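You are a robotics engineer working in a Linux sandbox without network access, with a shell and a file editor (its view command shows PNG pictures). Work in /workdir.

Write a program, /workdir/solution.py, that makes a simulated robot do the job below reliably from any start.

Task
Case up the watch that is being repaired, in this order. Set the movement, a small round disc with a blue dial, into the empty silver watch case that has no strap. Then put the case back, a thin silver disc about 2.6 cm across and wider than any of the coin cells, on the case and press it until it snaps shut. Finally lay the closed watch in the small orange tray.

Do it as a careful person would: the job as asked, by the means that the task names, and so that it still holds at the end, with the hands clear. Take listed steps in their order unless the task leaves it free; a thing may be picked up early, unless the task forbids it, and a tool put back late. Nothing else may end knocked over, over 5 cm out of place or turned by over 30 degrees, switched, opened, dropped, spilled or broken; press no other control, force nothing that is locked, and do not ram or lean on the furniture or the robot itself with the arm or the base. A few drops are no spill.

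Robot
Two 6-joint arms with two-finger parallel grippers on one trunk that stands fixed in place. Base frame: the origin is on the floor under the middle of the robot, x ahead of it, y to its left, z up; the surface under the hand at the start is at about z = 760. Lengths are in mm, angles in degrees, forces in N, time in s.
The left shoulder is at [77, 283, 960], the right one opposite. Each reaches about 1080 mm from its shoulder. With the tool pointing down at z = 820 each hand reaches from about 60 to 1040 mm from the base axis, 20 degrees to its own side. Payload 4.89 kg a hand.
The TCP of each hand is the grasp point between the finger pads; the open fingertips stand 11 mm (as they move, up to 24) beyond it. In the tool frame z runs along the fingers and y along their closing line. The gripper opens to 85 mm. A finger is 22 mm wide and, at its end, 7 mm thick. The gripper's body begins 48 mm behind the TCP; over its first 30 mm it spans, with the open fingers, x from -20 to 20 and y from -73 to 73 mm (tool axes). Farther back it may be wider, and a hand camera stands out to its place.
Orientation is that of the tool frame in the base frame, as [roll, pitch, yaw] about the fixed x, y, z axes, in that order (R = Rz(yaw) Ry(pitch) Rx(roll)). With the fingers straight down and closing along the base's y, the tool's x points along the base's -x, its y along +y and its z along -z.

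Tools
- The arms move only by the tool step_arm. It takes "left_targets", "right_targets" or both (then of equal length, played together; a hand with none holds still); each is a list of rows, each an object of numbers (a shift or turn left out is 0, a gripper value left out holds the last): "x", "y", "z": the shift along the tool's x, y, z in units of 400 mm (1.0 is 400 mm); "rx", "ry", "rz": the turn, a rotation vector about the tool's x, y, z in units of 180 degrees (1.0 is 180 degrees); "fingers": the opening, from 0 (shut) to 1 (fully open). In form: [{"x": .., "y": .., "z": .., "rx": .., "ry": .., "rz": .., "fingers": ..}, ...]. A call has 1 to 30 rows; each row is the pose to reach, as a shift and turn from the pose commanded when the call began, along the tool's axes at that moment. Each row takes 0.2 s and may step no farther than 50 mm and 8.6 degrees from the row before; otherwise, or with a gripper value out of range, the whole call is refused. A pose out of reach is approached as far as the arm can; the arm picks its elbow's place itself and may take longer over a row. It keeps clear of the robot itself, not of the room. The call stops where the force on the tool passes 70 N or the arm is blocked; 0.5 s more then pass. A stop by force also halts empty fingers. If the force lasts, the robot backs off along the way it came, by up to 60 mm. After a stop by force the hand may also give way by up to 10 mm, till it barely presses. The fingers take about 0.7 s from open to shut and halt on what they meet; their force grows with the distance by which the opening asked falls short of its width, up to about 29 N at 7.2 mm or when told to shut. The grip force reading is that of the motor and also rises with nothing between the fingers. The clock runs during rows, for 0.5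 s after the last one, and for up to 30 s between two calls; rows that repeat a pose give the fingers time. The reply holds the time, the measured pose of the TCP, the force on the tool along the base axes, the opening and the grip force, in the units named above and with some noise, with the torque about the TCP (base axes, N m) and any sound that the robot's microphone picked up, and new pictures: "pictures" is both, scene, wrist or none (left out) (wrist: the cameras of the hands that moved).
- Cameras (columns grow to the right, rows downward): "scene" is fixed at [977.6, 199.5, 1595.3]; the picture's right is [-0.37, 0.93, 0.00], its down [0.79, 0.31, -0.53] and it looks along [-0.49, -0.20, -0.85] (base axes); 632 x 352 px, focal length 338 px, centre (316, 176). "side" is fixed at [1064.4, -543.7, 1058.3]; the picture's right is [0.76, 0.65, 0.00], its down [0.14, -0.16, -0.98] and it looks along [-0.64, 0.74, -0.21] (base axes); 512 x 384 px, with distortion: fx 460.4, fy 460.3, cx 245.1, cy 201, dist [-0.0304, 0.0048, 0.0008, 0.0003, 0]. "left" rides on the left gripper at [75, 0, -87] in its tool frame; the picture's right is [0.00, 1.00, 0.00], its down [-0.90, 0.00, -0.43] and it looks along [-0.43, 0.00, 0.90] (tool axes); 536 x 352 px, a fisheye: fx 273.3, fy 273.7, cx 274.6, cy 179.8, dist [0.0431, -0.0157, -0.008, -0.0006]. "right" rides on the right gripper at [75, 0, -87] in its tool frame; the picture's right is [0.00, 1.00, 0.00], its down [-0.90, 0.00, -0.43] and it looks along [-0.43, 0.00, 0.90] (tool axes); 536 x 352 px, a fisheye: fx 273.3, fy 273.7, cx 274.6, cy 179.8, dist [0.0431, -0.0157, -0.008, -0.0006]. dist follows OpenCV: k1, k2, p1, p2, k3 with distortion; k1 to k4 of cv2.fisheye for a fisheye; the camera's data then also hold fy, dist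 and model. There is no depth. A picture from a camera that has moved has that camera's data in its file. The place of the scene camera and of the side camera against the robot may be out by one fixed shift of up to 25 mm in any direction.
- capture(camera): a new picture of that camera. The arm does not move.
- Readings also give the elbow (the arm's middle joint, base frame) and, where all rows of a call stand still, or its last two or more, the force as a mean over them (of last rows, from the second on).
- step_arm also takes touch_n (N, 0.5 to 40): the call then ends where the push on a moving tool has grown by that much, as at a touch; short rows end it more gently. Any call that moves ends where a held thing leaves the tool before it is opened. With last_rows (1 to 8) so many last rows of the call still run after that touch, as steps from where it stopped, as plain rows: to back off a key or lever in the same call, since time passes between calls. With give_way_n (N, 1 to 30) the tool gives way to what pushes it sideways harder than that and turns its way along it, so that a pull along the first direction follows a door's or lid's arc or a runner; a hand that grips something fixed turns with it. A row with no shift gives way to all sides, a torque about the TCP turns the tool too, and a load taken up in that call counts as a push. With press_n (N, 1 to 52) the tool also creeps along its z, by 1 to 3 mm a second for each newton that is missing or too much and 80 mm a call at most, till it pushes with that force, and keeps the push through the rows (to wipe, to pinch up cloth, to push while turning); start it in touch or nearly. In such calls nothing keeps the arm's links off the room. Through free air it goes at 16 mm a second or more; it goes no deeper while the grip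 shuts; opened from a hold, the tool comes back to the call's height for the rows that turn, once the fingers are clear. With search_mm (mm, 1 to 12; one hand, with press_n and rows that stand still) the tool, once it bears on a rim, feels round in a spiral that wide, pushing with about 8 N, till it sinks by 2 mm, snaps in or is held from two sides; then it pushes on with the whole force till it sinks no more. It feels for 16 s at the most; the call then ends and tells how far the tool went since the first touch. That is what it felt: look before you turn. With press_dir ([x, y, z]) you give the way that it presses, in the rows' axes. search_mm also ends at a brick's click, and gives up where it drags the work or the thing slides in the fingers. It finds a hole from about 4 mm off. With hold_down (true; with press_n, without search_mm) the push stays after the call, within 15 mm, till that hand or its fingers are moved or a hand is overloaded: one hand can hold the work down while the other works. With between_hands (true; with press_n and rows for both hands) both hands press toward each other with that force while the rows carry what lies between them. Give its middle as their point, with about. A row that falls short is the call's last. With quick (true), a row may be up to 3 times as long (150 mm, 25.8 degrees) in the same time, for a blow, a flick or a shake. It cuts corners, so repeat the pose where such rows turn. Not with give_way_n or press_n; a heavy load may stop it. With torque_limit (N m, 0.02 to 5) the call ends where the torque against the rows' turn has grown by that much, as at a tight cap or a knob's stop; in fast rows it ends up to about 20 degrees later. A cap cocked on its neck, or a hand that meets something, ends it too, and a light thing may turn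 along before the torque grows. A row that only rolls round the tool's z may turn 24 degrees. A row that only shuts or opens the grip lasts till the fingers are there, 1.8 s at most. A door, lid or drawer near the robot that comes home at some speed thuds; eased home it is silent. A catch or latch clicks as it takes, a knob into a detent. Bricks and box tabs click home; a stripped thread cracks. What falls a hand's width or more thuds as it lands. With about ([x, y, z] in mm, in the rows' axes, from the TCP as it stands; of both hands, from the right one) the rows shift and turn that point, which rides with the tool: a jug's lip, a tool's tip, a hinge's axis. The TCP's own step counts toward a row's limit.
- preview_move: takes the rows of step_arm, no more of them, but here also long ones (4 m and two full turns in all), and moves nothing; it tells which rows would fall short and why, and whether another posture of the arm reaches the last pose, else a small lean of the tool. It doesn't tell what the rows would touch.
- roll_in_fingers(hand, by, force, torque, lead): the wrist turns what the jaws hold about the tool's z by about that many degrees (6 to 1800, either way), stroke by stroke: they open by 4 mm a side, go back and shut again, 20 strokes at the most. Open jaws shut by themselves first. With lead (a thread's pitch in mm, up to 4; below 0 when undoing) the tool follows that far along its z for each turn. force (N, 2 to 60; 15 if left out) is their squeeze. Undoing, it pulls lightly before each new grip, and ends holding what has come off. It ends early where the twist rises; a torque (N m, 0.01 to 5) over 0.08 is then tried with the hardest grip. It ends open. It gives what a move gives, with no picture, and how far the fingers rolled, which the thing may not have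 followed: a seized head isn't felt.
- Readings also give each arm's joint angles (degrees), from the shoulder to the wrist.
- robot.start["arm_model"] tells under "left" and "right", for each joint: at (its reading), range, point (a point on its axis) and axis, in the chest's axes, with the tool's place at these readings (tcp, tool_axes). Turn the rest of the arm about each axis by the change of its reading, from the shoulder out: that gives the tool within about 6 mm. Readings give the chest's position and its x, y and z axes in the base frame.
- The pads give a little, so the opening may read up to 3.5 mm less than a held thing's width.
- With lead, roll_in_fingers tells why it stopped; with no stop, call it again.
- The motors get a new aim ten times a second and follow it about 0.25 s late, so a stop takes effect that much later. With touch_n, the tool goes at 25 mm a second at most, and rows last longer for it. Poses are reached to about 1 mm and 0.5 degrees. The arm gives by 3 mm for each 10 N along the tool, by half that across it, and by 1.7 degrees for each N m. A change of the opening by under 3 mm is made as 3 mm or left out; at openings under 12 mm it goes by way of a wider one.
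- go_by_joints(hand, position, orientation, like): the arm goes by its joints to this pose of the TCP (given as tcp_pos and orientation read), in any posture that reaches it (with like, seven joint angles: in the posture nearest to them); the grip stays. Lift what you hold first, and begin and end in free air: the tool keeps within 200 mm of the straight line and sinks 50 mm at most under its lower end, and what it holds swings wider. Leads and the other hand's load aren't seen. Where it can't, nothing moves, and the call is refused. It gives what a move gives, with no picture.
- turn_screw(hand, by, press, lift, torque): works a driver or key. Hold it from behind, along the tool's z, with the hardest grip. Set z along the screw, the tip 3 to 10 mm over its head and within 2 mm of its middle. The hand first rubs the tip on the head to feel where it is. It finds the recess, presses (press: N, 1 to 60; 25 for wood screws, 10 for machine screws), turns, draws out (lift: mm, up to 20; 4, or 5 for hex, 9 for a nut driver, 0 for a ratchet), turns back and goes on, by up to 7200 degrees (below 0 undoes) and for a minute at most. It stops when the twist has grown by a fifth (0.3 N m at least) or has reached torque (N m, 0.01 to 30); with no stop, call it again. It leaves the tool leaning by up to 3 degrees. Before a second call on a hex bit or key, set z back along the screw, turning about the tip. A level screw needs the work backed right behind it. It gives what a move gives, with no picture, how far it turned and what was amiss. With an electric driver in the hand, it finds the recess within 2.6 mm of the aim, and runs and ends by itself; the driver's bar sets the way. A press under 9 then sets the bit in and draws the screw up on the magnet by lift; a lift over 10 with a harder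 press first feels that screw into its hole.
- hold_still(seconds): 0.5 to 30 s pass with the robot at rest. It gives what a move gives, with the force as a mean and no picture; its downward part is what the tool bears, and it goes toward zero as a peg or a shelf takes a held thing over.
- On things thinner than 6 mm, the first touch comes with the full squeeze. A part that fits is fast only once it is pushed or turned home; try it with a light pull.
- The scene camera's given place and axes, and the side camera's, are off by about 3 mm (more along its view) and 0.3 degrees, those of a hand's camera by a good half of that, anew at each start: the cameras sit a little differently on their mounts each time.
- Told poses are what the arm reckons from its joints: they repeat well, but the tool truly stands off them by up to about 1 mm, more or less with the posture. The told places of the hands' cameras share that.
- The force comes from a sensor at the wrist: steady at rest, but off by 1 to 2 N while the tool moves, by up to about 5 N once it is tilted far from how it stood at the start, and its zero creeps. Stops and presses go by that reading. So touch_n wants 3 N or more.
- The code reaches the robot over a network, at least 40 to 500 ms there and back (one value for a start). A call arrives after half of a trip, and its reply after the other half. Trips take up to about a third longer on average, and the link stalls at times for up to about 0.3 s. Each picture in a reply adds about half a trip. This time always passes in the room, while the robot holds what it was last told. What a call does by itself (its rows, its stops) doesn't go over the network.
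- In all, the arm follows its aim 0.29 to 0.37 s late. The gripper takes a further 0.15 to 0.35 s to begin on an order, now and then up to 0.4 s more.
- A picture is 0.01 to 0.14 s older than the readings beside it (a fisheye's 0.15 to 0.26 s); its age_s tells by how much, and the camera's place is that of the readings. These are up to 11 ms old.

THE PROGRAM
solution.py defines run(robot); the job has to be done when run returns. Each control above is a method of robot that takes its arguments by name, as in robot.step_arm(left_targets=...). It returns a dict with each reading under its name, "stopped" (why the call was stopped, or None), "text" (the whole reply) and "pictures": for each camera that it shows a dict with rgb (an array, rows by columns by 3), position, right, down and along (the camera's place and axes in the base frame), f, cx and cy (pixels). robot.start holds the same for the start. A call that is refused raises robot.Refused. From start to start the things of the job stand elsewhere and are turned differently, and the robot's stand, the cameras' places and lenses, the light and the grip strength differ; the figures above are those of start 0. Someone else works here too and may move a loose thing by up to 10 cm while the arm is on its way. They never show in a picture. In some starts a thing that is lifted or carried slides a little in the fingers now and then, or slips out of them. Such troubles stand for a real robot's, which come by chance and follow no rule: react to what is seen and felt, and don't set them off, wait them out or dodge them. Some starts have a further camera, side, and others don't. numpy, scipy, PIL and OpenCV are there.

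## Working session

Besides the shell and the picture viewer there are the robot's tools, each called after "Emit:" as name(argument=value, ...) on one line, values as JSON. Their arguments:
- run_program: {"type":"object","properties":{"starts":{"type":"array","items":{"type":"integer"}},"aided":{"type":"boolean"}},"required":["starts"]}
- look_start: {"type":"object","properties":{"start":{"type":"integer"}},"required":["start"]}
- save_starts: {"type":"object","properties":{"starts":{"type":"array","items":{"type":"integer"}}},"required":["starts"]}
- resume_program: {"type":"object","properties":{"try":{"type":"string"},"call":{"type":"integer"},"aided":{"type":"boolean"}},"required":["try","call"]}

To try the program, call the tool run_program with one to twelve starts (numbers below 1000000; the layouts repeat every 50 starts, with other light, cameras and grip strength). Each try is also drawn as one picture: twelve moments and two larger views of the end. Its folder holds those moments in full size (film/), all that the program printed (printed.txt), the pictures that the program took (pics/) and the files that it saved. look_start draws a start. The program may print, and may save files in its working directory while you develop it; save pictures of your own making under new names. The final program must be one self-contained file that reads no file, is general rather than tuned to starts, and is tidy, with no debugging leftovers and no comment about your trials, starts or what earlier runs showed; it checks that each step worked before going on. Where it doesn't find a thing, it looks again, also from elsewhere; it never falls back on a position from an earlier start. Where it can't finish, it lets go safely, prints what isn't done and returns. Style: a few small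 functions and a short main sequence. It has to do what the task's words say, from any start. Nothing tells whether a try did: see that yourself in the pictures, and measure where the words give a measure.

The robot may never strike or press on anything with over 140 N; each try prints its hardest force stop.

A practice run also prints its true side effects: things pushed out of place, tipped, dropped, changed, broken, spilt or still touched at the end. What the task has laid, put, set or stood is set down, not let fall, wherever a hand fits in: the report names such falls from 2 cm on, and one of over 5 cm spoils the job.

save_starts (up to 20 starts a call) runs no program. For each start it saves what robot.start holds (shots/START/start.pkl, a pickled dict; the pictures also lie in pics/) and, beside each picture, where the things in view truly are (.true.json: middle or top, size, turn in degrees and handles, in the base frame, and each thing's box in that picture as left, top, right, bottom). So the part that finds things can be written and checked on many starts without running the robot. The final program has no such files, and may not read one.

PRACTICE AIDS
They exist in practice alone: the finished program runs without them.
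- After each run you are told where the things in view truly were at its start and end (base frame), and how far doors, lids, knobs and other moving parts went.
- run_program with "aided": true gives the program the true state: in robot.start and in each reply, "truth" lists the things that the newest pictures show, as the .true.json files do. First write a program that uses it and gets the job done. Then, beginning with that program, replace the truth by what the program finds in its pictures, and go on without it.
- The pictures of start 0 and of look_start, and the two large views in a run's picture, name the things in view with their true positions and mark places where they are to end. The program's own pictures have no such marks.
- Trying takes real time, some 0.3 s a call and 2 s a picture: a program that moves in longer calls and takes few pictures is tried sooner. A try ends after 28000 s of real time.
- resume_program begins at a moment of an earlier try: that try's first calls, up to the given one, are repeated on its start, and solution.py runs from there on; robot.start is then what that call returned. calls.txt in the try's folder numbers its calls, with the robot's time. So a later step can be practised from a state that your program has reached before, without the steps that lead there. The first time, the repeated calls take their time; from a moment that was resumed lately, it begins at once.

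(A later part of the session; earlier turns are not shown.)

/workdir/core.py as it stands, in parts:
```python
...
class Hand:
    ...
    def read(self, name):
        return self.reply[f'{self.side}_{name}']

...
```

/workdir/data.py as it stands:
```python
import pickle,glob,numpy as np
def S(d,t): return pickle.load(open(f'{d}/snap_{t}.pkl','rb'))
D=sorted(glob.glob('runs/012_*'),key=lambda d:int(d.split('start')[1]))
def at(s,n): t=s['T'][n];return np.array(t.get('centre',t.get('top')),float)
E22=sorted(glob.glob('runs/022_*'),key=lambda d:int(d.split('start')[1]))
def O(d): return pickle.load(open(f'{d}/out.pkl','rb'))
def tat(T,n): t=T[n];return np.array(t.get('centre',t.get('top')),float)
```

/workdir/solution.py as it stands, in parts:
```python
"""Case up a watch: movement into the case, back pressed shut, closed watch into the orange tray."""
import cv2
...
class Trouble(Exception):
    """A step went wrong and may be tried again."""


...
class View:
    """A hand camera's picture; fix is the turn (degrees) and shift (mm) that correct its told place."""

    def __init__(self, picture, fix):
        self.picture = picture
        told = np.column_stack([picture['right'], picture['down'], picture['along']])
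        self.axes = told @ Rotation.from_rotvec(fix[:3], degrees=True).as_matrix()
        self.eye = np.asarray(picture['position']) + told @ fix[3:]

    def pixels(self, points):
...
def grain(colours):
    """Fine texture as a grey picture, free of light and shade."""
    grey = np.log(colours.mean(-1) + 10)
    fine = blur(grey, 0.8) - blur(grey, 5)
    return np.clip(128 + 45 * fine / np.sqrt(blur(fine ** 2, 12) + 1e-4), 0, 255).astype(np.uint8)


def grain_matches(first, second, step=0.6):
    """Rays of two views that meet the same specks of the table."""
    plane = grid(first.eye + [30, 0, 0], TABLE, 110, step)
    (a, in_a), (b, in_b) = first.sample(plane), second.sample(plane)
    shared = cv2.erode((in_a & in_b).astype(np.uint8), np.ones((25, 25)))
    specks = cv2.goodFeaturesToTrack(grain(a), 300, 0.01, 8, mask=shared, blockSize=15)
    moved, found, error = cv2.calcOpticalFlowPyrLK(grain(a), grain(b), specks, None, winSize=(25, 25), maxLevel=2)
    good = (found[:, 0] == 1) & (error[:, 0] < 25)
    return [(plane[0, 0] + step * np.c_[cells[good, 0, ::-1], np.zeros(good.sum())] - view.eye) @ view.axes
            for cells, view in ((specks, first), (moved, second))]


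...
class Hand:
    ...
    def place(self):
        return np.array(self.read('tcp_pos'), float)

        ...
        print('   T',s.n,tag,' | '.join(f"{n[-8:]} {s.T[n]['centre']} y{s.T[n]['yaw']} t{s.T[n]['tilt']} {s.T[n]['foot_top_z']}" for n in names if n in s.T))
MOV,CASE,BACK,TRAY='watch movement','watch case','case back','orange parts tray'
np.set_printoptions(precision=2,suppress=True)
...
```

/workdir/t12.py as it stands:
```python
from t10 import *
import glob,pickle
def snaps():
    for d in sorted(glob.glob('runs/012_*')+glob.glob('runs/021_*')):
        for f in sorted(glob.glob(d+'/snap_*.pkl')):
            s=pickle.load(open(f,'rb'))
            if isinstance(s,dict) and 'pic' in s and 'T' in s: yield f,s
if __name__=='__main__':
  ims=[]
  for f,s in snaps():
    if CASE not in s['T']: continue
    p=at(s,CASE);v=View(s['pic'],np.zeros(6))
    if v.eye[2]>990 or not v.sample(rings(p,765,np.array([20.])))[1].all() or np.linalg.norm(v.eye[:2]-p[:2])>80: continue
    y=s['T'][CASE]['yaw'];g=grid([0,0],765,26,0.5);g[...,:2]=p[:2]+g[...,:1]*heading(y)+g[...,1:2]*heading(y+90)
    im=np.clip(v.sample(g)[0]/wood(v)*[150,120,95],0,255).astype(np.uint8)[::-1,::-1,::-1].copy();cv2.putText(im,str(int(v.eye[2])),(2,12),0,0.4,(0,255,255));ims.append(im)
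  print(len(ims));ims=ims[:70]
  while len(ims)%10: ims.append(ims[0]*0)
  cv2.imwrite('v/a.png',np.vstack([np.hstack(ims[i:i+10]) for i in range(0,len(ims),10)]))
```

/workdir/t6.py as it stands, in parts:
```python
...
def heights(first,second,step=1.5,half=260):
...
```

View /workdir/v/a.png

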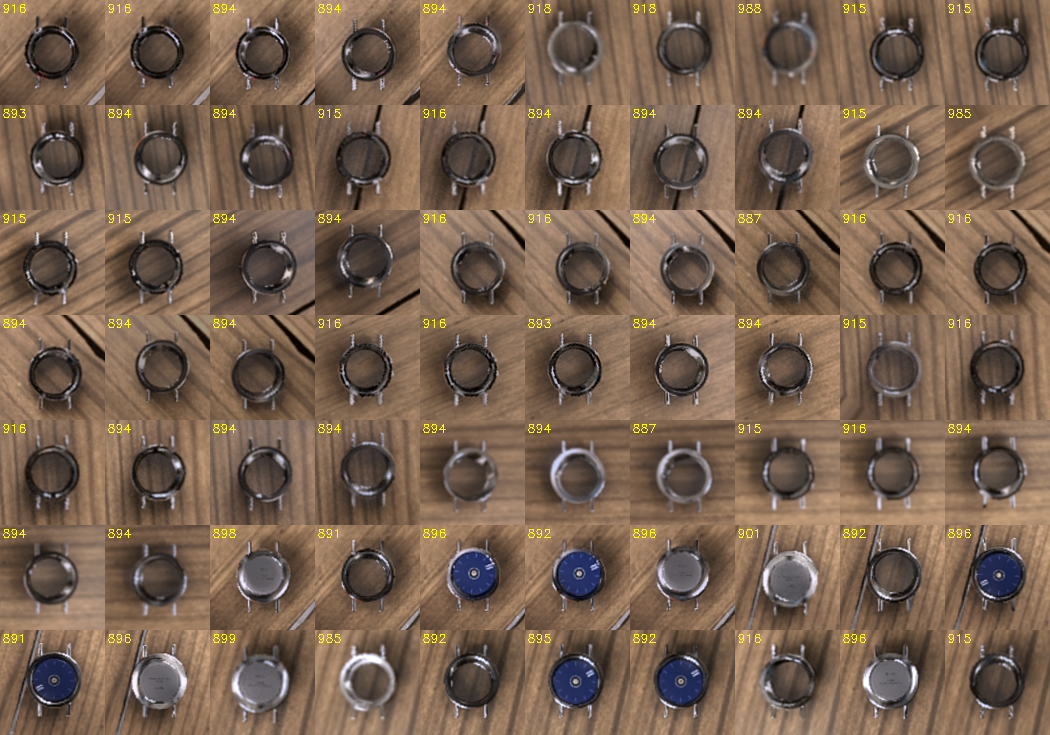

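```bash
cd /workdir
cat > sol.py <<'E'
"""Case up a watch: movement into the case, back pressed shut, closed watch into the orange tray."""
from collections import namedtuple
from functools import cached_property

import cv2
import numpy as np
from scipy import ndimage, optimize, spatial
from scipy.spatial.transform import Rotation

TABLE = 760.0
TRAVEL = 1060.0                     # at this height of the TCP the hand clears everything on the bench
TIP = 24.3                          # the nearly shut fingertips stand this far beyond the TCP
FINGER_ROW = 200                    # the fingers show below this row of a hand camera's picture
WOOD = np.array([150, 120, 95])     # pictures are balanced so that the table has this colour
UP = np.array([0.0, 0.0, 1.0])
YAWS = np.arange(-110, 111, 5)
# The hand as boxes in the tool's axes: middle along x, half sizes along x and y, underside above the fingertips.
HAND_BOXES = np.array([[0, 11, 26, 0], [0, 20, 58, 30], [0, 42, 42, 68], [75, 35, 45, 100], [-50, 20, 40, 100]])

# A thing as seen from above: its outline, the heights at which that may lie, and the coolness of its middle.
Part = namedtuple('Part', 'name radius heights coolness bore lugs opening', defaults=(0, False, None))
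MOVEMENT = Part('movement', 10.65, (763, 770, 777, 784), (0.42, 2), opening=26)
BACK = Part('case back', 13.25, (770.5, 761), (0.12, 0.5), opening=34)
EMPTY_CASE = Part('empty case', 13.55, (765.5,), (-0.2, 0.2), bore=10, lugs=True)
FILLED_CASE = Part('case with the movement', 13.55, (765.5,), (0.42, 2), lugs=True)
WATCH = Part('closed watch', 13.55, (765.5,), (0.12, 0.5), lugs=True, opening=38)
TRAY = Part('orange tray', 35, (777,), (-3, -0.35))
TRAY_SIDES = np.array([60, 70])

Sight = namedtuple('Sight', 'centre yaw view')


class Trouble(Exception):
    """A step went wrong and may be tried again."""


# Geometry and colour

def heading(yaw):
    return np.array([np.cos(np.radians(yaw)), np.sin(np.radians(yaw))])


def skew(yaw, axis):
    """The angle between two lines."""
    return abs((yaw - axis + 90) % 180 - 90)


def level(centre, z, along, across, yaw=0):
    """A level grid of points; its rows step along the heading and its columns across it."""
    a, b = np.meshgrid(along, across, indexing='ij')
    flat = np.asarray(centre[:2]) + a[..., None] * heading(yaw) + b[..., None] * heading(yaw + 90)
    return np.dstack([flat, np.full(a.shape, z)])


def square(centre, z, half, step):
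    ticks = np.arange(-half, half + step / 2, step)
    return level(centre, z, ticks, ticks)


def rings(centre, z, radii):
    """Points on level circles; rows go round in steps of 4 degrees and columns outward."""
    x, y = heading(np.arange(90) * 4)[..., None] * radii
    return np.dstack([centre[0] + x, centre[1] + y, np.full_like(x, z)])


def blur(image, sigma):
    return cv2.GaussianBlur(np.asarray(image, np.float32), (0, 0), sigma)


def shrunk(mask, size):
    return cv2.erode(mask.astype(np.uint8), np.ones((size, size)))


def coolness(colours):
    """About 0 for the table, 0.3 for steel, more for blue and below 0 for orange."""
    def tint(rgb):
        return np.log((0.75 * rgb[..., 0] + 0.25 * rgb[..., 1] + 8) / (rgb[..., 2] + 8))
    return (tint(WOOD) - tint(colours)).astype(np.float32)


def strangeness(colours):
    """How unlike bare wood each colour is."""
    brightness = np.log((colours.mean(-1) + 5) / WOOD.mean())
    return np.maximum(np.abs(coolness(colours)) - 0.08, 0) + np.maximum(np.abs(brightness) - 0.35, 0)


# Pictures

class View:
    """A hand camera's picture; fix is the turn (degrees) and shift (mm) that correct its told place."""

    def __init__(self, picture, fix):
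        self.picture = picture
        told = np.column_stack([picture['right'], picture['down'], picture['along']])
        self.axes = told @ Rotation.from_rotvec(fix[:3], degrees=True).as_matrix()
        self.eye = np.asarray(picture['position']) + told @ fix[3:]

    def raw(self, points, rows=FINGER_ROW):
        """The picture's colours at the points, and which of them show above the given row."""
        p = self.picture
        x, y, z = np.moveaxis((points - self.eye) @ self.axes, -1, 0)
        r = np.hypot(x, y) + 1e-9
        angle = np.minimum(np.arctan2(r, z), 1.3)
        bent = angle * (1 + sum(k * angle ** (2 * i + 2) for i, k in enumerate(p['dist'])))
        u, v = np.float32(p['cx'] + p['f'] * bent * x / r), np.float32(p['cy'] + p['fy'] * bent * y / r)
        colours = cv2.remap(p['rgb'].astype(np.float32), u, v, cv2.INTER_CUBIC, borderMode=cv2.BORDER_REPLICATE)
        return np.clip(colours, 0, 255), (bent < 1) & (u > 1) & (u < p['rgb'].shape[1] - 2) & (v > 1) & (v < rows)

    @cached_property
    def balance(self):
        """The gains that turn the commonest colour on the table into WOOD."""
        colours, seen = self.raw(square(self.eye + 60 * self.axes[:, 2], TABLE, 180, 3))
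        colours, cool = colours[seen], coolness(colours[seen])
        common = np.ones(len(cool), bool)
        for _ in range(8):
            common = np.abs(cool - np.quantile(cool[common], 0.5, method='lower')) < 0.12
        return WOOD / np.maximum(np.median(colours[common], 0), 1)

    def colours(self, points, rows=FINGER_ROW):
        colours, seen = self.raw(points, rows)
        return colours * self.balance, seen

    def on_table(self, rays):
        """Where rays, given in the camera's axes, meet the table."""
        rays = rays @ self.axes.T
        return self.eye[:2] + rays[:, :2] * (TABLE - self.eye[2]) / rays[:, 2:]


def grain(colours):
    """Fine texture as a grey picture, free of light and shade."""
    grey = np.log(colours.mean(-1) + 10)
    fine = blur(grey, 0.8) - blur(grey, 5)
    return np.clip(128 + 45 * fine / np.sqrt(blur(fine ** 2, 12) + 1e-4), 0, 255).astype(np.uint8)


def grain_matches(first, second, step=0.6):
    """Rays of two views that meet the same specks of the table."""
    plane = square(first.eye + [30, 0, 0], TABLE, 110, step)
    (a, in_a), (b, in_b) = first.raw(plane), second.raw(plane)
    specks = cv2.goodFeaturesToTrack(grain(a), 300, 0.01, 8, mask=shrunk(in_a & in_b, 25), blockSize=15)
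    if specks is None:
        return np.zeros((2, 0, 3))
    moved, found, error = cv2.calcOpticalFlowPyrLK(grain(a), grain(b), specks, None, winSize=(25, 25), maxLevel=2)
    good = (found[:, 0] == 1) & (error[:, 0] < 25)
    return [(plane[0, 0] + step * np.c_[cells[good, 0, ::-1], np.zeros(good.sum())] - view.eye) @ view.axes
            for cells, view in ((specks, first), (moved, second))]


def fit_camera(pictures):
    """The small correction under which the table's grain lies in the same place in all pictures."""
    def gaps(fix):
        apart = [View(pictures[0], fix).on_table(a) - View(picture, fix).on_table(b)
                 for picture, (a, b) in zip(pictures[1:], matches)]
        return np.r_[np.vstack(apart).ravel(), np.tile(fix / [4, 4, 4, 30, 30, 50], 30)]

    fix = np.zeros(6)
    for _ in range(2):
        matches = [grain_matches(View(pictures[0], fix), View(picture, fix)) for picture in pictures[1:]]
        fix = optimize.least_squares(gaps, fix, loss='cauchy', f_scale=0.2).x
    return fix


def raised_points(first, second, step=1.5, depths=80):
    """Points above the table, by stereo from two views taken at the same height."""
    way = (second.eye - first.eye)[:2]
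    plane = level(first.eye + [60, 0, 0], TABLE - 15, np.arange(-400 - depths * step, 400, step),
                  np.arange(-400, 400, step), np.degrees(np.arctan2(way[1], way[0]))).swapaxes(0, 1)
    (a, in_a), (b, in_b) = first.raw(plane, FINGER_ROW + 15), second.raw(plane, FINGER_ROW + 15)
    b = np.clip(b * a[in_a & in_b].mean(0) / b[in_a & in_b].mean(0), 0, 255)
    matcher = cv2.StereoSGBM_create(0, depths, 5, P1=600, P2=2400, disp12MaxDiff=1, uniquenessRatio=15,
                                    speckleWindowSize=60, speckleRange=1)
    shift = matcher.compute(a.astype(np.uint8, order='C'), b.astype(np.uint8, order='C')) / 16
    partner = np.clip(np.arange(shift.shape[1]) - np.rint(shift).astype(int), 0, shift.shape[1] - 1)
    textured = np.abs(np.gradient(blur(a.mean(-1), 0.8), axis=1)) > 2.5
    good = (shift > 0) & textured & (shrunk(in_a, 7) & np.take_along_axis(shrunk(in_b, 7), partner, 1) > 0)
    share = shift[good] / (shift[good] + np.linalg.norm(way) / step)
    points = plane[good] + share[:, None] * (first.eye - plane[good])
    return np.unique(np.rint(points[points[:, 2] > TABLE + 12] / 3), axis=0) * 3


def find_obstacles(sweeps):
    """The highest point of each column on which two pairs of views agree. Tall things may reach out of view."""
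    clouds = [raised_points(*pair) for views in sweeps for pair in zip(views, views[1:])]
    points = np.vstack(clouds)
    votes = sum(np.isfinite(spatial.KDTree(cloud).query(points, distance_upper_bound=5)[0]) for cloud in clouds)
    points = points[votes >= 2]
    points = points[np.argsort(-points[:, 2])]
    points[points[:, 2] > TABLE + 145, 2] = TRAVEL - 60
    return points[np.unique(np.rint(points[:, :2] / 6), axis=0, return_index=True)[1]]


def mosaic(views):
    """Points of the bench, a millimetre apart, and their colours blended from the views most nearly above."""
    plane = level([0, 0], TABLE + 6, np.arange(220, 1000), np.arange(-520, 520))
    weights = np.full(plane.shape[:2] + (1,), 1e-5)
    total = weights * WOOD
    for view in views:
        near = np.abs(plane[:, 0, 0] - view.eye[0] - 90) < 190
        if near.any():
            colours, seen = view.colours(plane[near])
            distance = np.linalg.norm(plane[near][..., :2] - view.eye[:2] - [30, 0], axis=-1)
            weight = (seen * np.exp(-(distance / 130) ** 2))[..., None]
            total[near] += weight * colours
            weights[near] += weight
    return plane, total / weights


def candidates(plane, colours, part, count):
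    """The places in a mosaic that look most like the part, the best first."""
    def mean(image, kernel):
        return cv2.filter2D(image, -1, np.float32(kernel / window.sum()))

    size = int(part.radius) + 9
    radius = np.hypot(*np.mgrid[-size:size + 1, -size:size + 1])
    window = radius <= size
    shape = blur((radius >= part.bore) & (radius < part.radius), 1.5)
    shape = (shape - shape[window].mean()) * window / shape[window].std() * np.sign(part.coolness[1])
    cool = coolness(colours)
    score = mean(cool, shape) / np.sqrt(mean(cool ** 2, window) - mean(cool, window) ** 2 + 0.03 ** 2)
    middle = blur(cool, 4)
    score[(middle < part.coolness[0]) | (middle > part.coolness[1])] = 0
    peaks = (score > 0.45) & (score == ndimage.maximum_filter(score, 41))
    return list(plane[peaks][np.argsort(-score[peaks])][:count, :2])


def fit_circle(view, guess, z, radius, reach, slack=0.25, arcs=None):
    """Centre and radius of the outline of a grey or blue disc, and the share of that outline that was seen.

    With arcs, the yaw of the hand that holds the disc, only the edge between the fingers is used.
    """
    step = 0.1
    radii = radius + np.arange(-reach - 2, reach + 2, step)
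    angles = np.arange(90) * 4
    used = np.ones(90, bool) if arcs is None else skew(angles, arcs) < 48
    basis = np.c_[heading(angles).T, np.ones(90)][used]
    centre = np.array(guess[:2], float)
    for span, stride in ((reach, 0.3), (0.6, 0.15)):
        colours, seen = view.colours(rings(centre, z, radii), FINGER_ROW + (0 if arcs is None else 100))
        warmth = colours @ [0.75, 0.25, -1.1]
        edge = ndimage.gaussian_filter(warmth, (1, 3), order=(0, 1), mode=('wrap', 'nearest')) * seen / step
        edge = edge[used] / max(np.median(warmth[used, -10:]), 20)
        shifts = np.arange(-span, span + 0.01, stride)
        trials = np.stack(np.meshgrid(shifts, shifts, [-slack, 0, slack]), -1).reshape(-1, 3)
        index = np.clip(np.rint((radius + trials @ basis.T - radii[0]) / step).astype(int), 0, len(radii) - 1)
        best = trials[np.minimum(edge, 0.5)[np.arange(len(basis)), index].mean(1).argmax()]
        near = np.maximum(edge, 0) ** 2 * (np.abs(radii - radius - (basis @ best)[:, None]) < 1.2)
        found = near @ radii / (near.sum(1) + 1e-9) - radius
        weight = np.minimum(np.sqrt(near.max(1)) / 0.4, 1)
        fit = optimize.least_squares(lambda q: weight * (basis @ q - found), best, loss='cauchy', f_scale=0.15).x
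        centre = centre + fit[:2]
    return centre, radius + fit[2], np.mean((np.abs(basis @ fit - found) < 0.35) & (weight > 0.3))


def recognise(view, part, guess, reach):
    """The middle of the part's top, if a disc of its size and colour lies near the guess."""
    fits = [(z, *fit_circle(view, guess, z, part.radius, reach)) for z in part.heights]
    z, centre, radius, share = min(fits, key=lambda fit: abs(fit[2] - part.radius) - fit[3] + 0.02 * abs(fit[0] - part.heights[0]))
    middle = np.median(coolness(view.colours(square(centre, z, 5, 0.5))[0]))
    if share > 0.45 and abs(radius - part.radius) < 0.5 and part.coolness[0] < middle < part.coolness[1]:
        return np.r_[centre, z]


def lug_axis(view, centre):
    """The direction in which a case's two pairs of lugs point."""
    def contrast(yaw):
        colours, _ = view.colours(level(centre, TABLE + 4, np.r_[-17.5:-14:0.5, 14.5:18:0.5],
                                        [-10.5, -7.5, -6.5, -3.5, 3.5, 6.5, 7.5, 10.5], yaw))
        return coolness(colours).mean(0) @ [-1, 1, 1, -1, -1, 1, 1, -1]
    return max(range(-90, 90, 2), key=contrast)


def tray_outline(view, guess, step=0.5):
    """The middle of the tray's rim and the direction of its short sides, if it lies near the guess."""
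    plane = square(guess, TRAY.heights[0], 70, step)
    colours, seen = view.colours(plane)
    cool = blur(coolness(colours), 1.5)
    orange = seen & (cool < min(0.5 * np.quantile(cool * seen, 0.05), -0.2))
    outlines = cv2.findContours(orange.astype(np.uint8), cv2.RETR_EXTERNAL, cv2.CHAIN_APPROX_NONE)[0]
    if outlines:
        cells = max(outlines, key=cv2.contourArea)[:, 0]
        centre, sides, yaw = cv2.minAreaRect(np.float32(plane[cells[:, 1], cells[:, 0], :2]))
        if np.abs(np.sort(sides) - TRAY_SIDES).max() < 6:
            return Sight(np.r_[centre, TRAY.heights[0]], yaw + 90 * (sides[0] > sides[1]), view)
E
cat > t13.py <<'E'
from sol import *
from data import *;import time,sys
np.set_printoptions(precision=2,suppress=True,linewidth=200)
N={'watch movement':MOVEMENT,'case back':BACK,'watch case':EMPTY_CASE,'orange parts tray':TRAY}
import sol
for d in E22:
    o=O(d);S_=[[View(p,np.zeros(6)) for p in o[k]] for k in('svleft','svright')];t0=time.time()
    plane,col=mosaic(S_[0]+S_[1]);t1=time.time();mid=blur(coolness(col),4)
    print(d,round(t1-t0,1))
    for n,part in N.items():
        p=tat(o['T'],n)[:2];c=candidates(plane,col,part,5)
        print('   ',part.name,' '.join(f"{'*' if np.linalg.norm(k-p)<7 else ''}{k.astype(int)} {mid[int(k[0]-220),int(k[1]+520)]:.2f}" for k in c))
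t=time.time();P=find_obstacles(S_);print(len(P),time.time()-t)
E
python t13.py
```

```text
runs/022_start7 1.1
    movement *[814 111] 0.66 [983 346] 0.85 [761 322] 0.74 [982 246] 0.65 [999 130] 0.91
    case back *[363 222] 0.37 [ 797 -255] 0.40 [ 551 -199] 0.35 [ 827 -367] 0.30 [ 821 -282] 0.48
    empty case *[421 -79] 0.14
    orange tray [826 477] -0.75 [ 714 -520] -0.59 [ 664 -520] -0.59 [ 428 -193] -0.73
runs/022_start9 1.1
    movement *[817 109] 0.65 [764 320] 0.75 [984 343] 0.84 [984 244] 0.65 [517 254] 0.82
    case back *[366 219] 0.38 [ 794 -254] 0.40 [ 549 -199] 0.37 [ 825 -365] 0.30 [ 819 -281] 0.50
    empty case *[279  84] 0.12
    orange tray [829 474] -1.05 [ 712 -520] -0.59 [402  92] -0.70 [ 662 -520] -0.58 [816 319] -0.36
runs/022_start10 1.1
    movement *[815 155] 0.66 [765 381] 0.63 [716 300] 0.82 [516 301] 0.79 [519 346] 0.81
    case back *[365 267] 0.36 [ 797 -205] 0.41 [ 552 -151] 0.38 [315 129] 0.23 [ 827 -316] 0.30
    empty case 
    orange tray [ 494 -484] -0.35 [ 413 -278] -0.80 [827 510] -0.57 [ 715 -470] -0.60 [ 662 -467] -0.59
runs/022_start15 1.0
    movement *[859  50] 0.60 [564 205] 0.80 [567 248] 0.80 [572 309] 0.68 [826 256] 0.73
    case back *[413 169] 0.41 [ 845 -307] 0.37 [817 337] 0.39 [ 874 -418] 0.28 [ 599 -250] 0.27
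    empty case *[449  82] 0.15 [ 577 -185] 0.02
    orange tray [877 410] -0.75 [ 427 -319] -0.82 [ 824 -465] -0.35
runs/022_start18 1.1
    movement *[806   5] 0.72 [983 329] 0.84 [758 253] 0.79 [514 204] 0.85 [717 202] 0.94
    case back *[363 169] 0.40 [ 794 -308] 0.37 [ 549 -249] 0.30 [ 825 -419] 0.28 [ 697 -234] 0.34
    empty case *[465 171] 0.12
    orange tray [821 407] -0.91 [ 449 -298] -0.74 [ 774 -467] -0.36
runs/022_start20 1.0
    movement *[647 264] 0.82 [767 317] 0.72 [985 343] 0.77 [985 242] 0.63 [519 252] 0.80
    case back *[368 217] 0.36 [ 795 -261] 0.36 [ 825 -373] 0.27 [ 549 -207] 0.30 [ 816 -289] 0.37
    empty case *[281  60] 0.13
    orange tray *[ 384 -378] -1.12 [ 661 -520] -0.60 [832 473] -0.90 [ 710 -520] -0.63
runs/022_start21 1.0
    movement *[819  52] 0.57 [763 252] 0.70 [517 204] 0.79 [721 202] 0.86 [520 248] 0.79
    case back *[367 168] 0.39 [ 793 -309] 0.38 [770 338] 0.41 [ 696 -236] 0.36 [ 823 -419] 0.29
    empty case *[ 310 -145] 0.15 [ 525 -187] 0.02
    orange tray *[ 400 -118] -0.78 [825 407] -0.69
runs/022_start32 1.0
    movement *[799 127] 0.58 [765 385] 0.65 [999 146] 0.92 [983 361] 0.74 [516 304] 0.76
    case back *[365 270] 0.35 [ 796 -204] 0.40 [ 550 -151] 0.32 [ 826 -317] 0.30 [769 438] 0.39
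    empty case *[288 251] 0.13
    orange tray *[ 311 -298] -0.83 [ 712 -472] -0.55 [ 661 -469] -0.53 [762 201] -0.36 [814 368] -0.40
runs/022_start36 1.0
    movement *[810  32] 0.64 [761 251] 0.77 [982 327] 0.72 [516 204] 0.80 [982 203] 0.63
    case back *[365 169] 0.35 [ 798 -305] 0.35 [ 827 -414] 0.25 [ 553 -248] 0.33 [ 701 -232] 0.32
    empty case *[380 -54] 0.10
    orange tray *[ 422 -280] -0.77 [823 405] -0.74
runs/022_start39 1.0
    movement *[816  60] 0.58 [516 205] 0.83 [720 203] 0.94 [761 253] 0.64 [984 329] 0.59
    case back *[365 170] 0.40 [ 794 -308] 0.37 [770 339] 0.39 [ 549 -249] 0.32 [ 824 -418] 0.28
    empty case *[295  15] 0.15
    orange tray *[412 -64] -0.84 [824 409] -0.64 [ 774 -466] -0.36
3670 3.383147954940796
```

```bash
cd /workdir; python - <<'E'
import re
s=open('sol.py').read()
i=s.index('def tray_outline')
s=s[:i]+'''def tray_outlines(plane, colours):
    """Middles of the orange patches as large as the tray, with the direction of their short sides, the best first."""
    orange = (blur(coolness(colours), 1.5) < TRAY.coolness[1]) & (colours[..., 1] < 0.75 * colours[..., 0])
    found = []
    for cells in cv2.findContours(orange.astype(np.uint8), cv2.RETR_EXTERNAL, cv2.CHAIN_APPROX_NONE)[0]:
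        outline = np.float32(plane[cells[:, 0, 1], cells[:, 0, 0], :2])
        centre, sides, yaw = cv2.minAreaRect(outline)
        misfit = np.abs(np.sort(sides) - TRAY_SIDES).max()
        if misfit < 14 and cv2.contourArea(outline) > 0.8 * np.prod(sides):
            found.append((misfit, centre, yaw + 90 * (sides[0] > sides[1]),sides))
    return [(np.array(centre), yaw,sides) for _, centre, yaw,sides in sorted(found)]
'''
s=s.replace("(-0.2, 0.2), bore","(-0.2, 0.3), bore")
open('sol.py','w').write(s)
E
cat > t14.py <<'E'
from sol import *
from data import *;import time,sys
from t12 import snaps
np.set_printoptions(precision=2,suppress=True,linewidth=200)
for d in E22:
    o=O(d);S_=[[View(p,np.zeros(6)) for p in o[k]] for k in('svleft','svright')]
    plane,col=mosaic(S_[0]+S_[1]);t=o['T']['orange parts tray']
    print(d,t['top'],o['T']['parts tray']['yaw'],[(c,round(y-90),np.round(s)) for c,y,s in tray_outlines(plane,col)],candidates(plane,col,EMPTY_CASE,3))
for f,s in snaps():
    if 'orange parts tray' not in s['T']: continue
    p=at(s,'orange parts tray');v=View(s['pic'],np.zeros(6))
    if v.eye[2]>1050 or not v.raw(rings(p,777,np.array([42.])))[1].all() or np.linalg.norm(v.eye[:2]-p[:2])>100: continue
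    pl=square(p,777,80,1);c,seen=v.colours(pl);c[~seen]=WOOD
    print(f,int(v.eye[2]),[(c-p[:2],round(skew(y-90,s['T']['orange parts tray']['yaw'])),np.round(z)) for c,y,z in tray_outlines(pl,c)])
E
python t14.py
```

```text
runs/022_start7 [423.0, -180.0, 763.0] 106.0 [(array([ 424.72, -181.01]), -74, array([65., 73.]))] [array([421., -79.]), array([ 827., -367.])]
runs/022_start9 [393.0, 102.0, 763.0] 135.0 [(array([393.75, 100.75]), -45, array([64., 76.]))] [array([279.,  84.]), array([ 825., -365.])]
runs/022_start10 [423.0, -282.0, 763.0] -26.0 [(array([ 425.2, -284.1]), -27, array([66., 76.]))] [array([315., 129.]), array([ 827., -316.])]
runs/022_start15 [439.0, -326.0, 763.0] -43.0 [(array([ 437.71, -329.03]), -42, array([67., 78.]))] [array([449.,  82.]), array([ 875., -418.]), array([ 577., -185.])]
runs/022_start18 [443.0, -286.0, 763.0] 134.0 [(array([ 442., -290.]), -45, array([66., 78.]))] [array([465., 171.]), array([ 825., -418.])]
runs/022_start20 [389.0, -378.0, 763.0] 109.0 [] [array([281.,  60.]), array([ 825., -373.])]
runs/022_start21 [402.0, -120.0, 763.0] -75.0 [(array([ 398.89, -121.62]), -74, array([63., 70.]))] [array([ 310., -145.]), array([ 525., -187.]), array([ 824., -419.])]
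runs/022_start32 [310.0, -296.0, 763.0] 19.0 [(array([ 309.75, -298.25]), 18, array([76., 69.]))] [array([288., 251.]), array([ 826., -317.]), array([ 821., -232.])]
runs/022_start36 [419.0, -279.0, 763.0] 54.0 [(array([ 421.64, -279.6 ]), 54, array([76., 66.]))] [array([380., -54.]), array([ 828., -414.])]
runs/022_start39 [409.0, -70.0, 763.0] -144.0 [(array([407.76, -68.51]), 36, array([75., 64.]))] [array([295.,  15.]), array([ 824., -418.])]
runs/012_start0/snap_case1.pkl 916 [(array([-0.29, -5.03]), 4, array([74., 58.]))]
runs/012_start0/snap_case2.pkl 916 [(array([-0.38, -5.16]), 4, array([74., 58.]))]
runs/012_start0/snap_tray0.pkl 1018 [(array([-2.28,  1.28]), 3, array([68., 63.]))]
runs/012_start13/snap_calr2.pkl 918 [(array([ 0.2, -1.6]), 4, array([61., 73.]))]
runs/012_start13/snap_tray0.pkl 1018 [(array([-2.57, -2.46]), 3, array([62., 72.]))]
runs/012_start17/snap_tray0.pkl 1018 [(array([-2.67, -2.26]), 3, array([70., 63.]))]
runs/012_start20/snap_tray0.pkl 1019 [(array([-1.05, -6.85]), 5, array([65., 71.]))]
runs/012_start26/snap_tray0.pkl 1019 []
runs/012_start28/snap_tray0.pkl 1018 [(array([-1.89, -2.47]), 3, array([62., 74.]))]
runs/012_start35/snap_tray0.pkl 1018 [(array([-2.74, -1.28]), 4, array([71., 65.]))]
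runs/012_start8/snap_calr1.pkl 918 [(array([-2.28, -0.97]), 4, array([76., 60.]))]
runs/012_start8/snap_tray0.pkl 1017 [(array([-2.4, -1.4]), 5, array([73., 62.]))]
runs/021_start0/snap_103.pkl 898 [(array([-1.73, -3.11]), 4, array([69., 61.]))]
runs/021_start0/snap_107.pkl 926 [(array([-1.06, -2.92]), 4, array([69., 61.]))]
runs/021_start0/snap_33.pkl 1036 [(array([-0.65, -2.63]), 4, array([69., 61.]))]
```

```bash
cd /workdir; cat > t15.py <<'E'
from sol import *
from data import *;import time,sys
from t12 import snaps
np.set_printoptions(precision=2,suppress=True,linewidth=200)
rng=np.random.default_rng(0);res={}
for f,s in snaps():
    v=View(s['pic'],np.zeros(6));T=s['T']
    if v.eye[2]>1000 or not all(n in T for n in ('watch case',)): continue
    c=at(s,'watch case');near=lambda n: n in T and np.linalg.norm(at(s,n)-c)<8
    todo=[('watch case',WATCH if near('case back') else FILLED_CASE if near('watch movement') else EMPTY_CASE)]
    todo+=[(n,p) for n,p in(('watch movement',MOVEMENT),('case back',BACK)) if n in T and not near(n) and at(s,n)[2]<773]
    for n,part in todo:
        p=at(s,n)
        if not v.raw(rings(p,765,np.array([part.radius+1])))[1].all() or np.linalg.norm(v.eye[:2]-p[:2])>80: continue
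        g=p[:2]+rng.uniform(-4,4,2);t=time.time()
        cc,r,sh=fit_circle(v,g,part.heights[0],part.radius,7);t=time.time()-t
        mid=np.median(coolness(v.colours(square(cc,765,5,0.5))[0]));rec=recognise(v,part,g,7)
        lug=skew(lug_axis(v,cc),T[n]['yaw']) if part.lugs else 0
        res.setdefault(part.name,[]).append([np.linalg.norm(cc-p[:2]),r,sh,mid,lug,rec is not None and rec[2]==part.heights[0],t])
        if rec is None or rec[2]!=part.heights[0] or lug>8 or np.linalg.norm(cc-p[:2])>3.5: print(f,part.name,int(v.eye[2]),np.array(res[part.name][-1]),rec)
for k,r in res.items():
    r=np.array(r,float);print(k,len(r),'\n  min',r.min(0),'\n  med',np.median(r,0),'\n  max',r.max(0))
E
python t15.py
```

```text
runs/012_start0/snap_back1.pkl case back 915 [ 0.62 12.78  0.94  0.38  0.    0.    0.03] [416.6  220.76 761.  ]
runs/012_start13/snap_case1.pkl empty case 915 [ 2.85 13.02  0.64  0.15  1.    0.    0.02] None
runs/012_start20/snap_back4.pkl case back 894 [ 3.53 13.27  1.    0.4   0.    1.    0.02] [368.3  221.25 770.5 ]
runs/012_start20/snap_case4.pkl empty case 894 [ 3.93 13.51  0.71  0.19  2.    1.    0.02] [344.73  80.22 765.5 ]
runs/012_start26/snap_back1.pkl empty case 916 [ 4.45 13.14  0.73  0.11  1.    1.    0.01] [340.95 209.55 765.5 ]
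runs/012_start26/snap_back2.pkl empty case 916 [ 4.55 13.12  0.83  0.11  1.    1.    0.01] [340.65 209.46 765.5 ]
runs/012_start26/snap_back3.pkl empty case 894 [ 4.16 13.29  0.81  0.12  1.    1.    0.01] [340.27 209.9  765.5 ]
runs/012_start26/snap_back5.pkl case back 894 [ 3.77 12.85  0.92  0.38  0.    1.    0.01] [361.37 169.01 770.5 ]
runs/012_start26/snap_call1.pkl case back 916 [ 4.14 12.96  1.    0.39  0.    1.    0.02] [361.97 167.18 770.5 ]
runs/012_start26/snap_case1.pkl empty case 916 [ 2.72 13.04  0.72  0.06  3.    0.    0.01] None
runs/012_start26/snap_case1.pkl case back 916 [ 4.33 12.71  0.73  0.46  0.    0.    0.01] [366.84 166.63 761.  ]
runs/012_start26/snap_case2.pkl case back 916 [ 3.28 12.74  1.    0.45  0.    0.    0.01] None
runs/012_start26/snap_case5.pkl empty case 894 [ 4.19 13.52  0.82  0.08  1.    1.    0.02] [337.   212.75 765.5 ]
runs/012_start26/snap_mov1.pkl movement 955 [ 3.75 10.39  1.    0.68  0.    1.    0.01] [804.36  -0.37 763.  ]
runs/012_start26/snap_mov2.pkl movement 918 [ 3.61 10.36  1.    0.79  0.    1.    0.01] [804.1   -0.07 763.  ]
runs/012_start26/snap_mov3.pkl movement 918 [ 4.11 10.42  1.    0.72  0.    1.    0.02] [802.65   0.61 763.  ]
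runs/012_start8/snap_case2.pkl empty case 916 [ 0.68 12.91  0.56  0.13  0.    0.    0.02] None
runs/012_start8/snap_case4.pkl empty case 894 [ 1.68 12.96  0.74  0.12  4.    0.    0.01] None
runs/021_start0/snap_127.pkl closed watch 925 [ 1.34 13.88  0.64  0.5   0.    0.    0.02] None
runs/021_start0/snap_55.pkl case with the movement 896 [ 1.01 12.97  0.78  1.13  0.    0.    0.02] None
runs/021_start0/snap_59.pkl case back 926 [ 2.1  12.61  0.91  0.44  0.    0.    0.02] [417.32 220.98 761.  ]
runs/021_start1/snap_135.pkl closed watch 927 [ 3.34 14.07  0.78  0.38  0.    0.    0.02] None
runs/021_start2/snap_140.pkl closed watch 927 [ 1.76 13.56  0.67  0.56  1.    0.    0.02] None
runs/021_start2/snap_50.pkl case with the movement 895 [ 1.53 13.01  0.8   1.13  0.    0.    0.02] None
runs/021_start2/snap_54.pkl case back 926 [ 1.04 12.76  0.81  0.46  0.    0.    0.02] [368.32 220.33 761.  ]
runs/021_start4/snap_60.pkl case back 924 [ 2.32 12.87  1.    0.43  0.    0.    0.01] [367.65 271.2  761.  ]
runs/021_start5/snap_135.pkl closed watch 928 [ 4.17 14.11  0.82  0.43  1.    0.    0.02] None
runs/021_start5/snap_36.pkl empty case 891 [ 0.32 12.93  0.86  0.09  0.    0.    0.02] None
runs/021_start5/snap_46.pkl case with the movement 895 [ 0.5  12.88  0.89  1.14  1.    0.    0.01] None
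runs/021_start5/snap_65.pkl case with the movement 891 [ 0.1  13.01  0.82  1.15  1.    0.    0.02] None
case back 63 
  min [ 0.41 12.61  0.73  0.36  0.    0.    0.01] 
  med [ 1.67 13.01  1.    0.39  0.    1.    0.01] 
  max [ 4.33 13.42  1.    0.46  0.    1.    0.03]
empty case 64 
  min [ 0.29 12.91  0.56  0.06  0.    0.    0.01] 
  med [ 1.87 13.27  0.77  0.12  1.    1.    0.02] 
  max [ 4.55 13.79  0.97  0.19  5.    1.    0.02]
movement 24 
  min [ 0.34 10.36  1.    0.68  0.    1.    0.01] 
  med [ 2.2  10.46  1.    0.8   0.    1.    0.01] 
  max [ 4.11 10.69  1.    0.99  0.    1.    0.02]
closed watch 23 
  min [ 0.36 13.23  0.61  0.38  0.    0.    0.01] 
  med [ 1.43 13.78  0.78  0.42  1.    1.    0.02] 
  max [ 4.17 14.11  0.91  0.56  2.    1.    0.02]
case with the movement 10 
  min [ 0.1  12.88  0.72  1.1   0.    0.    0.01] 
  med [ 1.05 13.07  0.8   1.14  0.5   1.    0.02] 
  max [ 2.6  13.33  0.89  1.19  2.    1.    0.02]
```

```bash
cd /workdir; cat > t16.py <<'E'
from sol import *
from data import *
ims=[]
def show(c):
    k=blur(coolness(c),1.5)
    return np.hstack([np.clip(c,0,255).astype(np.uint8)[...,::-1],cv2.applyColorMap(np.clip(-k*200+40,0,255).astype(np.uint8),cv2.COLORMAP_TURBO),np.dstack([((k<-0.35)*128+(c[...,1]<0.75*c[...,0])*127).astype(np.uint8)]*3)])
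for i in (5,0,7,8):
    o=O(E22[i]);S_=[[View(p,np.zeros(6)) for p in o[k]] for k in('svleft','svright')]
    plane,col=mosaic(S_[0]+S_[1]);p=tat(o['T'],'orange parts tray');a,b=int(p[0]-220),int(p[1]+520)
    ims.append(show(col[a-80:a+81,b-80:b+81]))
for d in (D[5],D[4],D[1],D[2]):
    s=S(d,'tray0');v=View(s['pic'],np.zeros(6));ims.append(show(v.colours(square(at(s,'orange parts tray'),777,80,1))[0]))
cv2.imwrite('v/a.png',np.hstack([np.vstack(ims[:4]),np.vstack(ims[4:])]))
E
python t16.py
```

```text
(no output)
```

View /workdir/v/a.png

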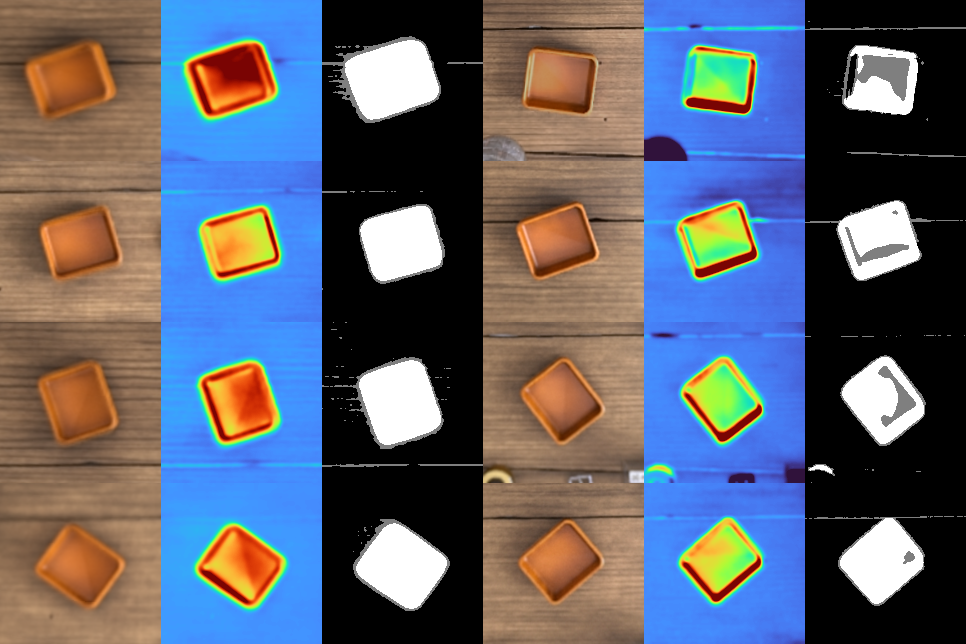

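```bash
cd /workdir; ls runs/012_start0 | tr '\n' ' '; tail -32 runs/012_start0/solution.py | cut -c1-220
```

```text
calls.txt film film.png pics printed.txt snap_back0.pkl snap_back1.pkl snap_back2.pkl snap_back3.pkl snap_back4.pkl snap_back5.pkl snap_back6.pkl snap_call0.pkl snap_call1.pkl snap_call2.pkl snap_call3.pkl snap_call4.pkl snap_calr0.pkl snap_calr1.pkl snap_calr2.pkl snap_calr3.pkl snap_calr4.pkl snap_case0.pkl snap_case1.pkl snap_case2.pkl snap_case3.pkl snap_case4.pkl snap_case5.pkl snap_case6.pkl snap_mov0.pkl snap_mov1.pkl snap_mov2.pkl snap_mov3.pkl snap_stl0.pkl snap_stl1.pkl snap_stl2.pkl snap_stl3.pkl snap_stl4.pkl snap_str0.pkl snap_str1.pkl snap_str2.pkl snap_str3.pkl snap_str4.pkl snap_svl0.pkl snap_svl1.pkl snap_svl2.pkl snap_svl3.pkl snap_svl4.pkl snap_svl5.pkl snap_svr0.pkl snap_svr1.pkl snap_svr2.pkl snap_svr3.pkl snap_svr4.pkl snap_svr5.pkl snap_tray0.pkl snap_tray1.pkl solution.py     def clamp(A,p):
        b=np.array([60,420 if A is L else -420.]);p=np.array(p,float);d=p[:2]-b;m=np.sqrt(808**2-(p[2]-718)**2)+100
        p[:2]=b+d*min(1,m/np.linalg.norm(d));return p
    def go(A,p,yaw=None,**k):
        r=A.move(clamp(A,p),None if yaw is None else down(yaw),quiet=True,**k)
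        if r['stopped'] or np.linalg.norm(A.pos-A.cp)>3: A.show('ODD')
    for A in (L,R): go(A,[*A.pos[:2],1080],0)
    go(L,[330,680,1100])
    for A,s in ((R,-1),(L,1)):
        for i,(x,y) in enumerate(((330,330),(330,90),(540,330),(540,90),(740,330),(740,90))):
            go(A,[x,s*y,1060],0); snap(A,f'sv{A.name[0]}{i}')
        for n in (['watch movement'] if A is L else ['orange parts tray']):
            c=clamp(A,[*at(n)[:2],1100])
            for i,d in enumerate(((-25,-25),(-75,25),(-25,25),(25,25),(25,-25))):
                go(A,c+[*d,0] ,0); snap(A,f'st{A.name[0]}{i}')
        go(A,[400,s*100,1060],0); go(A,[400,s*100,830],0)
        for i,(dx,z,yaw) in enumerate(((0,830,0),(0,830,-50),(0,830,50),(-50,830,0),(-20,900,0))):
            go(A,[400+dx,s*100,z],yaw); snap(A,f'cal{A.name[0]}{i}')
        if A is R:
            t=at('orange parts tray')
            go(A,[*A.cp[:2],930]); go(A,[t[0]-10,t[1],930],0); snap(A,'tray0'); t=at('orange parts tray'); go(A,[t[0]-10,t[1],850],0); snap(A,'tray1')
            go(A,[*A.cp[:2],1080],0); go(A,[330,-680,1100])
    for n,tag in (('watch case','case'),('case back','back')):
        go(L,[*L.cp[:2],930],0,fingers=26)
        c=at(n); go(L,[c[0]+30,c[1],930]); snap(L,tag+'0')
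        for i,(off,z,yaw) in enumerate(((45,830,0),(45,830,0),(35,808,0),(35,808,70),(35,808,-70),(0,801,-70))):
            c=at(n); o=off*np.array([np.cos(np.radians(yaw)),np.sin(np.radians(yaw))])
            go(L,[*(c[:2]+o),z],yaw); snap(L,f'{tag}{i+1}')
    go(L,[*L.cp[:2],950],0); c=at('watch movement'); go(L,[*c[:2],950],0); snap(L,'mov0')
    for i,(z,yaw) in enumerate(((870,0),(832,0),(832,-30))):
        c=at('watch movement'); go(L,[*c[:2],z],yaw); snap(L,f'mov{i+1}')
    go(L,[*L.cp[:2],950])
```

```bash
cd /workdir; python - <<'E'
s=open('sol.py').read()
i=s.index('def tray_outlines')
s=s[:i]+'''def tray_outlines(plane, colours):
    """Middles of the orange patches shaped like the tray, with the direction of their short sides, the best first."""
    cool = blur(coolness(colours), 1.5)
    found = []
    for limit in (-0.2, -0.35, -0.55):
        for cells in cv2.findContours(np.uint8(cool < limit), cv2.RETR_EXTERNAL, cv2.CHAIN_APPROX_NONE)[0]:
            outline = np.float32(plane[cells[:, 0, 1], cells[:, 0, 0], :2])
            centre, sides, yaw = cv2.minAreaRect(outline)
            misfit = np.abs(np.sort(sides) - TRAY_SIDES).max()
            if misfit < 9 and cv2.contourArea(outline) > 0.84 * np.prod(sides):
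                found.append((misfit, centre, yaw + 90 * (sides[0] > sides[1])))
    return [(np.array(centre), yaw) for _, centre, yaw in sorted(found)]
'''
s=s.replace("def mosaic(views):","def mosaic(views, z):").replace("level([0, 0], TABLE + 6,","level([0, 0], z,")
s=s.replace("warmth = colours @ [0.75, 0.25, -1.1]","warmth = colours @ KK")
open('sol.py','w').write(s)
E
cat > t17.py <<'E'
import sol
from sol import *
from data import *
np.set_printoptions(precision=2,suppress=True,linewidth=200)
F={d:fit_camera([S(d,f'call{i}')['pic'] for i in range(5)]) for d in D}
bal=View.colours
for name,KK in [('raw',[.75,.25,-1])]+[(k,[.75,.25,-k]) for k in (0.8,0.9,1.0,1.1,1.2)]:
    sol.KK=KK;View.colours=View.raw if name=='raw' else bal;line=''
    for tag,n,part,idx,rad in (('case','watch case',EMPTY_CASE,(2,3,4,5),13.45),('back','case back',BACK,(2,3,4,5),13),('mov','watch movement',MOVEMENT,(1,2,3),10.5)):
        dev=[];R=[];SH=[];ER=[]
        for d in D:
            C=[]
            for i in idx:
                s=S(d,f'{tag}{i}');v=View(s['pic'],F[d]);p=at(s,n)[:2]
                c,r,sh=fit_circle(v,p,part.heights[0],rad,4,slack=0.1);yaw=np.degrees(np.arctan2(*v.axes[1::-1,2]));C.append(c-p);R.append(r);SH.append(sh)
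                if tag=='case': ER.append((c,yaw))
            C=np.array(C);dev+=list(np.linalg.norm(C-C.mean(0),axis=1))
        line+=f' | {tag} dev {np.sqrt(np.mean(np.square(dev))):.2f} max {max(dev):.2f} r {np.mean(R):.2f}+-{np.std(R):.2f} sh {np.mean(SH):.2f}'
    print(name,line)
E
python t17.py
```

```text
raw  | case dev 1.29 max 6.06 r 13.56+-0.09 sh 0.86 | back dev 0.35 max 0.83 r 13.20+-0.07 sh 0.82 | mov dev 0.28 max 0.57 r 10.63+-0.05 sh 1.00
0.8  | case dev 1.32 max 6.02 r 13.52+-0.11 sh 0.88 | back dev 0.60 max 1.29 r 13.15+-0.11 sh 0.64 | mov dev 0.25 max 0.52 r 10.67+-0.03 sh 1.00
0.9  | case dev 1.30 max 6.04 r 13.53+-0.10 sh 0.86 | back dev 0.39 max 0.86 r 13.19+-0.07 sh 0.77 | mov dev 0.26 max 0.53 r 10.65+-0.04 sh 1.00
1.0  | case dev 1.30 max 6.06 r 13.50+-0.12 sh 0.77 | back dev 0.36 max 0.82 r 13.20+-0.08 sh 0.93 | mov dev 0.27 max 0.50 r 10.61+-0.05 sh 1.00
1.1  | case dev 1.36 max 6.05 r 13.35+-0.13 sh 0.72 | back dev 0.37 max 0.75 r 13.19+-0.08 sh 0.95 | mov dev 0.27 max 0.58 r 10.61+-0.04 sh 1.00
1.2  | case dev 1.40 max 6.04 r 13.27+-0.16 sh 0.70 | back dev 0.42 max 0.94 r 13.15+-0.13 sh 0.90 | mov dev 0.28 max 0.52 r 10.59+-0.04 sh 1.00
```

```bash
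cd /workdir; cat > t17.py <<'E'
import sol
from sol import *
from data import *
np.set_printoptions(precision=2,suppress=True,linewidth=200)
F={d:fit_camera([S(d,f'call{i}')['pic'] for i in range(5)]) for d in D}
bal=View.colours
for name,KK in [('raw',[.75,.25,-1])]+[(k,[.75,.25,-k]) for k in (0.8,0.9,0.95,1.0,1.1)]:
    sol.KK=KK;View.colours=View.raw if name=='raw' else bal;dev=[]
    for d in D:
            C=[]
            for i in (2,3,4,5):
                s=S(d,f'case{i}');v=View(s['pic'],F[d]);p=at(s,'watch case')[:2]
                c,r,sh=fit_circle(v,p,765.5,13.5,4,slack=0.1);C.append(np.r_[c-p,r,sh,p])
            C=np.array(C)
            if name==0.9: print(d,F[d],C[:,:4].ravel(),np.ptp(C[:,4:],axis=0))
            e=np.linalg.norm(C[:,:2]-C[:,:2].mean(0),axis=1)
            if e.max()<2: dev+=list(e)
    print(name,len(dev),np.sqrt(np.mean(np.square(dev))),max(dev))
E
python t17.py
```

```text
raw 28 0.3869733410072065 0.878047253607306
0.8 28 0.4704234628500603 0.9830569622286046
runs/012_start0 [-0.25 -0.07 -0.15 -0.43 -0.64 -3.69] [-0.81 -0.61 13.5   0.78 -1.09 -0.26 13.7   0.82 -0.79 -0.36 13.69  0.9  -0.54 -0.71 13.66  0.96] [0. 0.]
runs/012_start8 [-0.12 -0.11 -0.02  0.04  0.97 -2.78] [ 0.76  0.24 13.5   0.82  0.84  0.63 13.59  0.64  0.66 -0.06 13.64  0.94  1.26  0.34 13.59  0.77] [0. 0.]
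runs/012_start13 [-0.18  0.22  0.08 -0.4   0.75 -1.31] [-1.37  1.46 13.55  0.89 -1.41  1.09 13.52  0.89 -1.72  1.8  13.5   0.86 -1.36  1.02 13.64  0.89] [0. 0.]
runs/012_start17 [-0.56 -0.07 -0.06  0.77 -0.24  1.79] [-0.25 -0.33 13.46  0.84 -0.02 -0.2  13.46  0.98 -0.32 -0.39 13.48  0.93 -0.2  -0.54 13.5   0.92] [0. 0.]
runs/012_start20 [ 0.2   0.07 -0.19  2.72 -0.02 -1.35] [ 0.63  0.96 13.66  0.94 -4.6  -4.6  13.4   0.    0.82  2.23 13.47  0.89  0.83  1.06 13.5   0.91] [62. 17.]
runs/012_start26 [-0.22  0.36 -0.24  1.82  0.33 -4.49] [-1.48 -0.8  13.68  0.91 -1.16 -0.56 13.67  0.98 -0.51 -0.18 13.61  0.91 -1.69 -0.27 13.71  0.92] [0. 0.]
runs/012_start28 [ 0.02  0.1   0.13 -0.17  0.67 -2.15] [ 0.82 -1.02 13.41  0.94  0.66 -1.29 13.4   1.    0.88 -0.45 13.43  0.97  0.49 -1.47 13.53  0.98] [0. 0.]
runs/012_start35 [ 0.37  0.24 -0.34 -0.19  2.71  0.78] [ 1.49  0.43 13.45  0.73  2.01  0.38 13.56  0.84  1.46  1.1  13.5   0.87  1.2  -0.22 13.51  0.82] [0. 0.]
0.9 28 0.3903597139216741 0.7493872742840554
0.95 28 0.3603504372511434 0.7089129122832649
1.0 28 0.37735620961463323 0.9396309213968439
1.1 28 0.6143936921240398 1.1300990600466196
```

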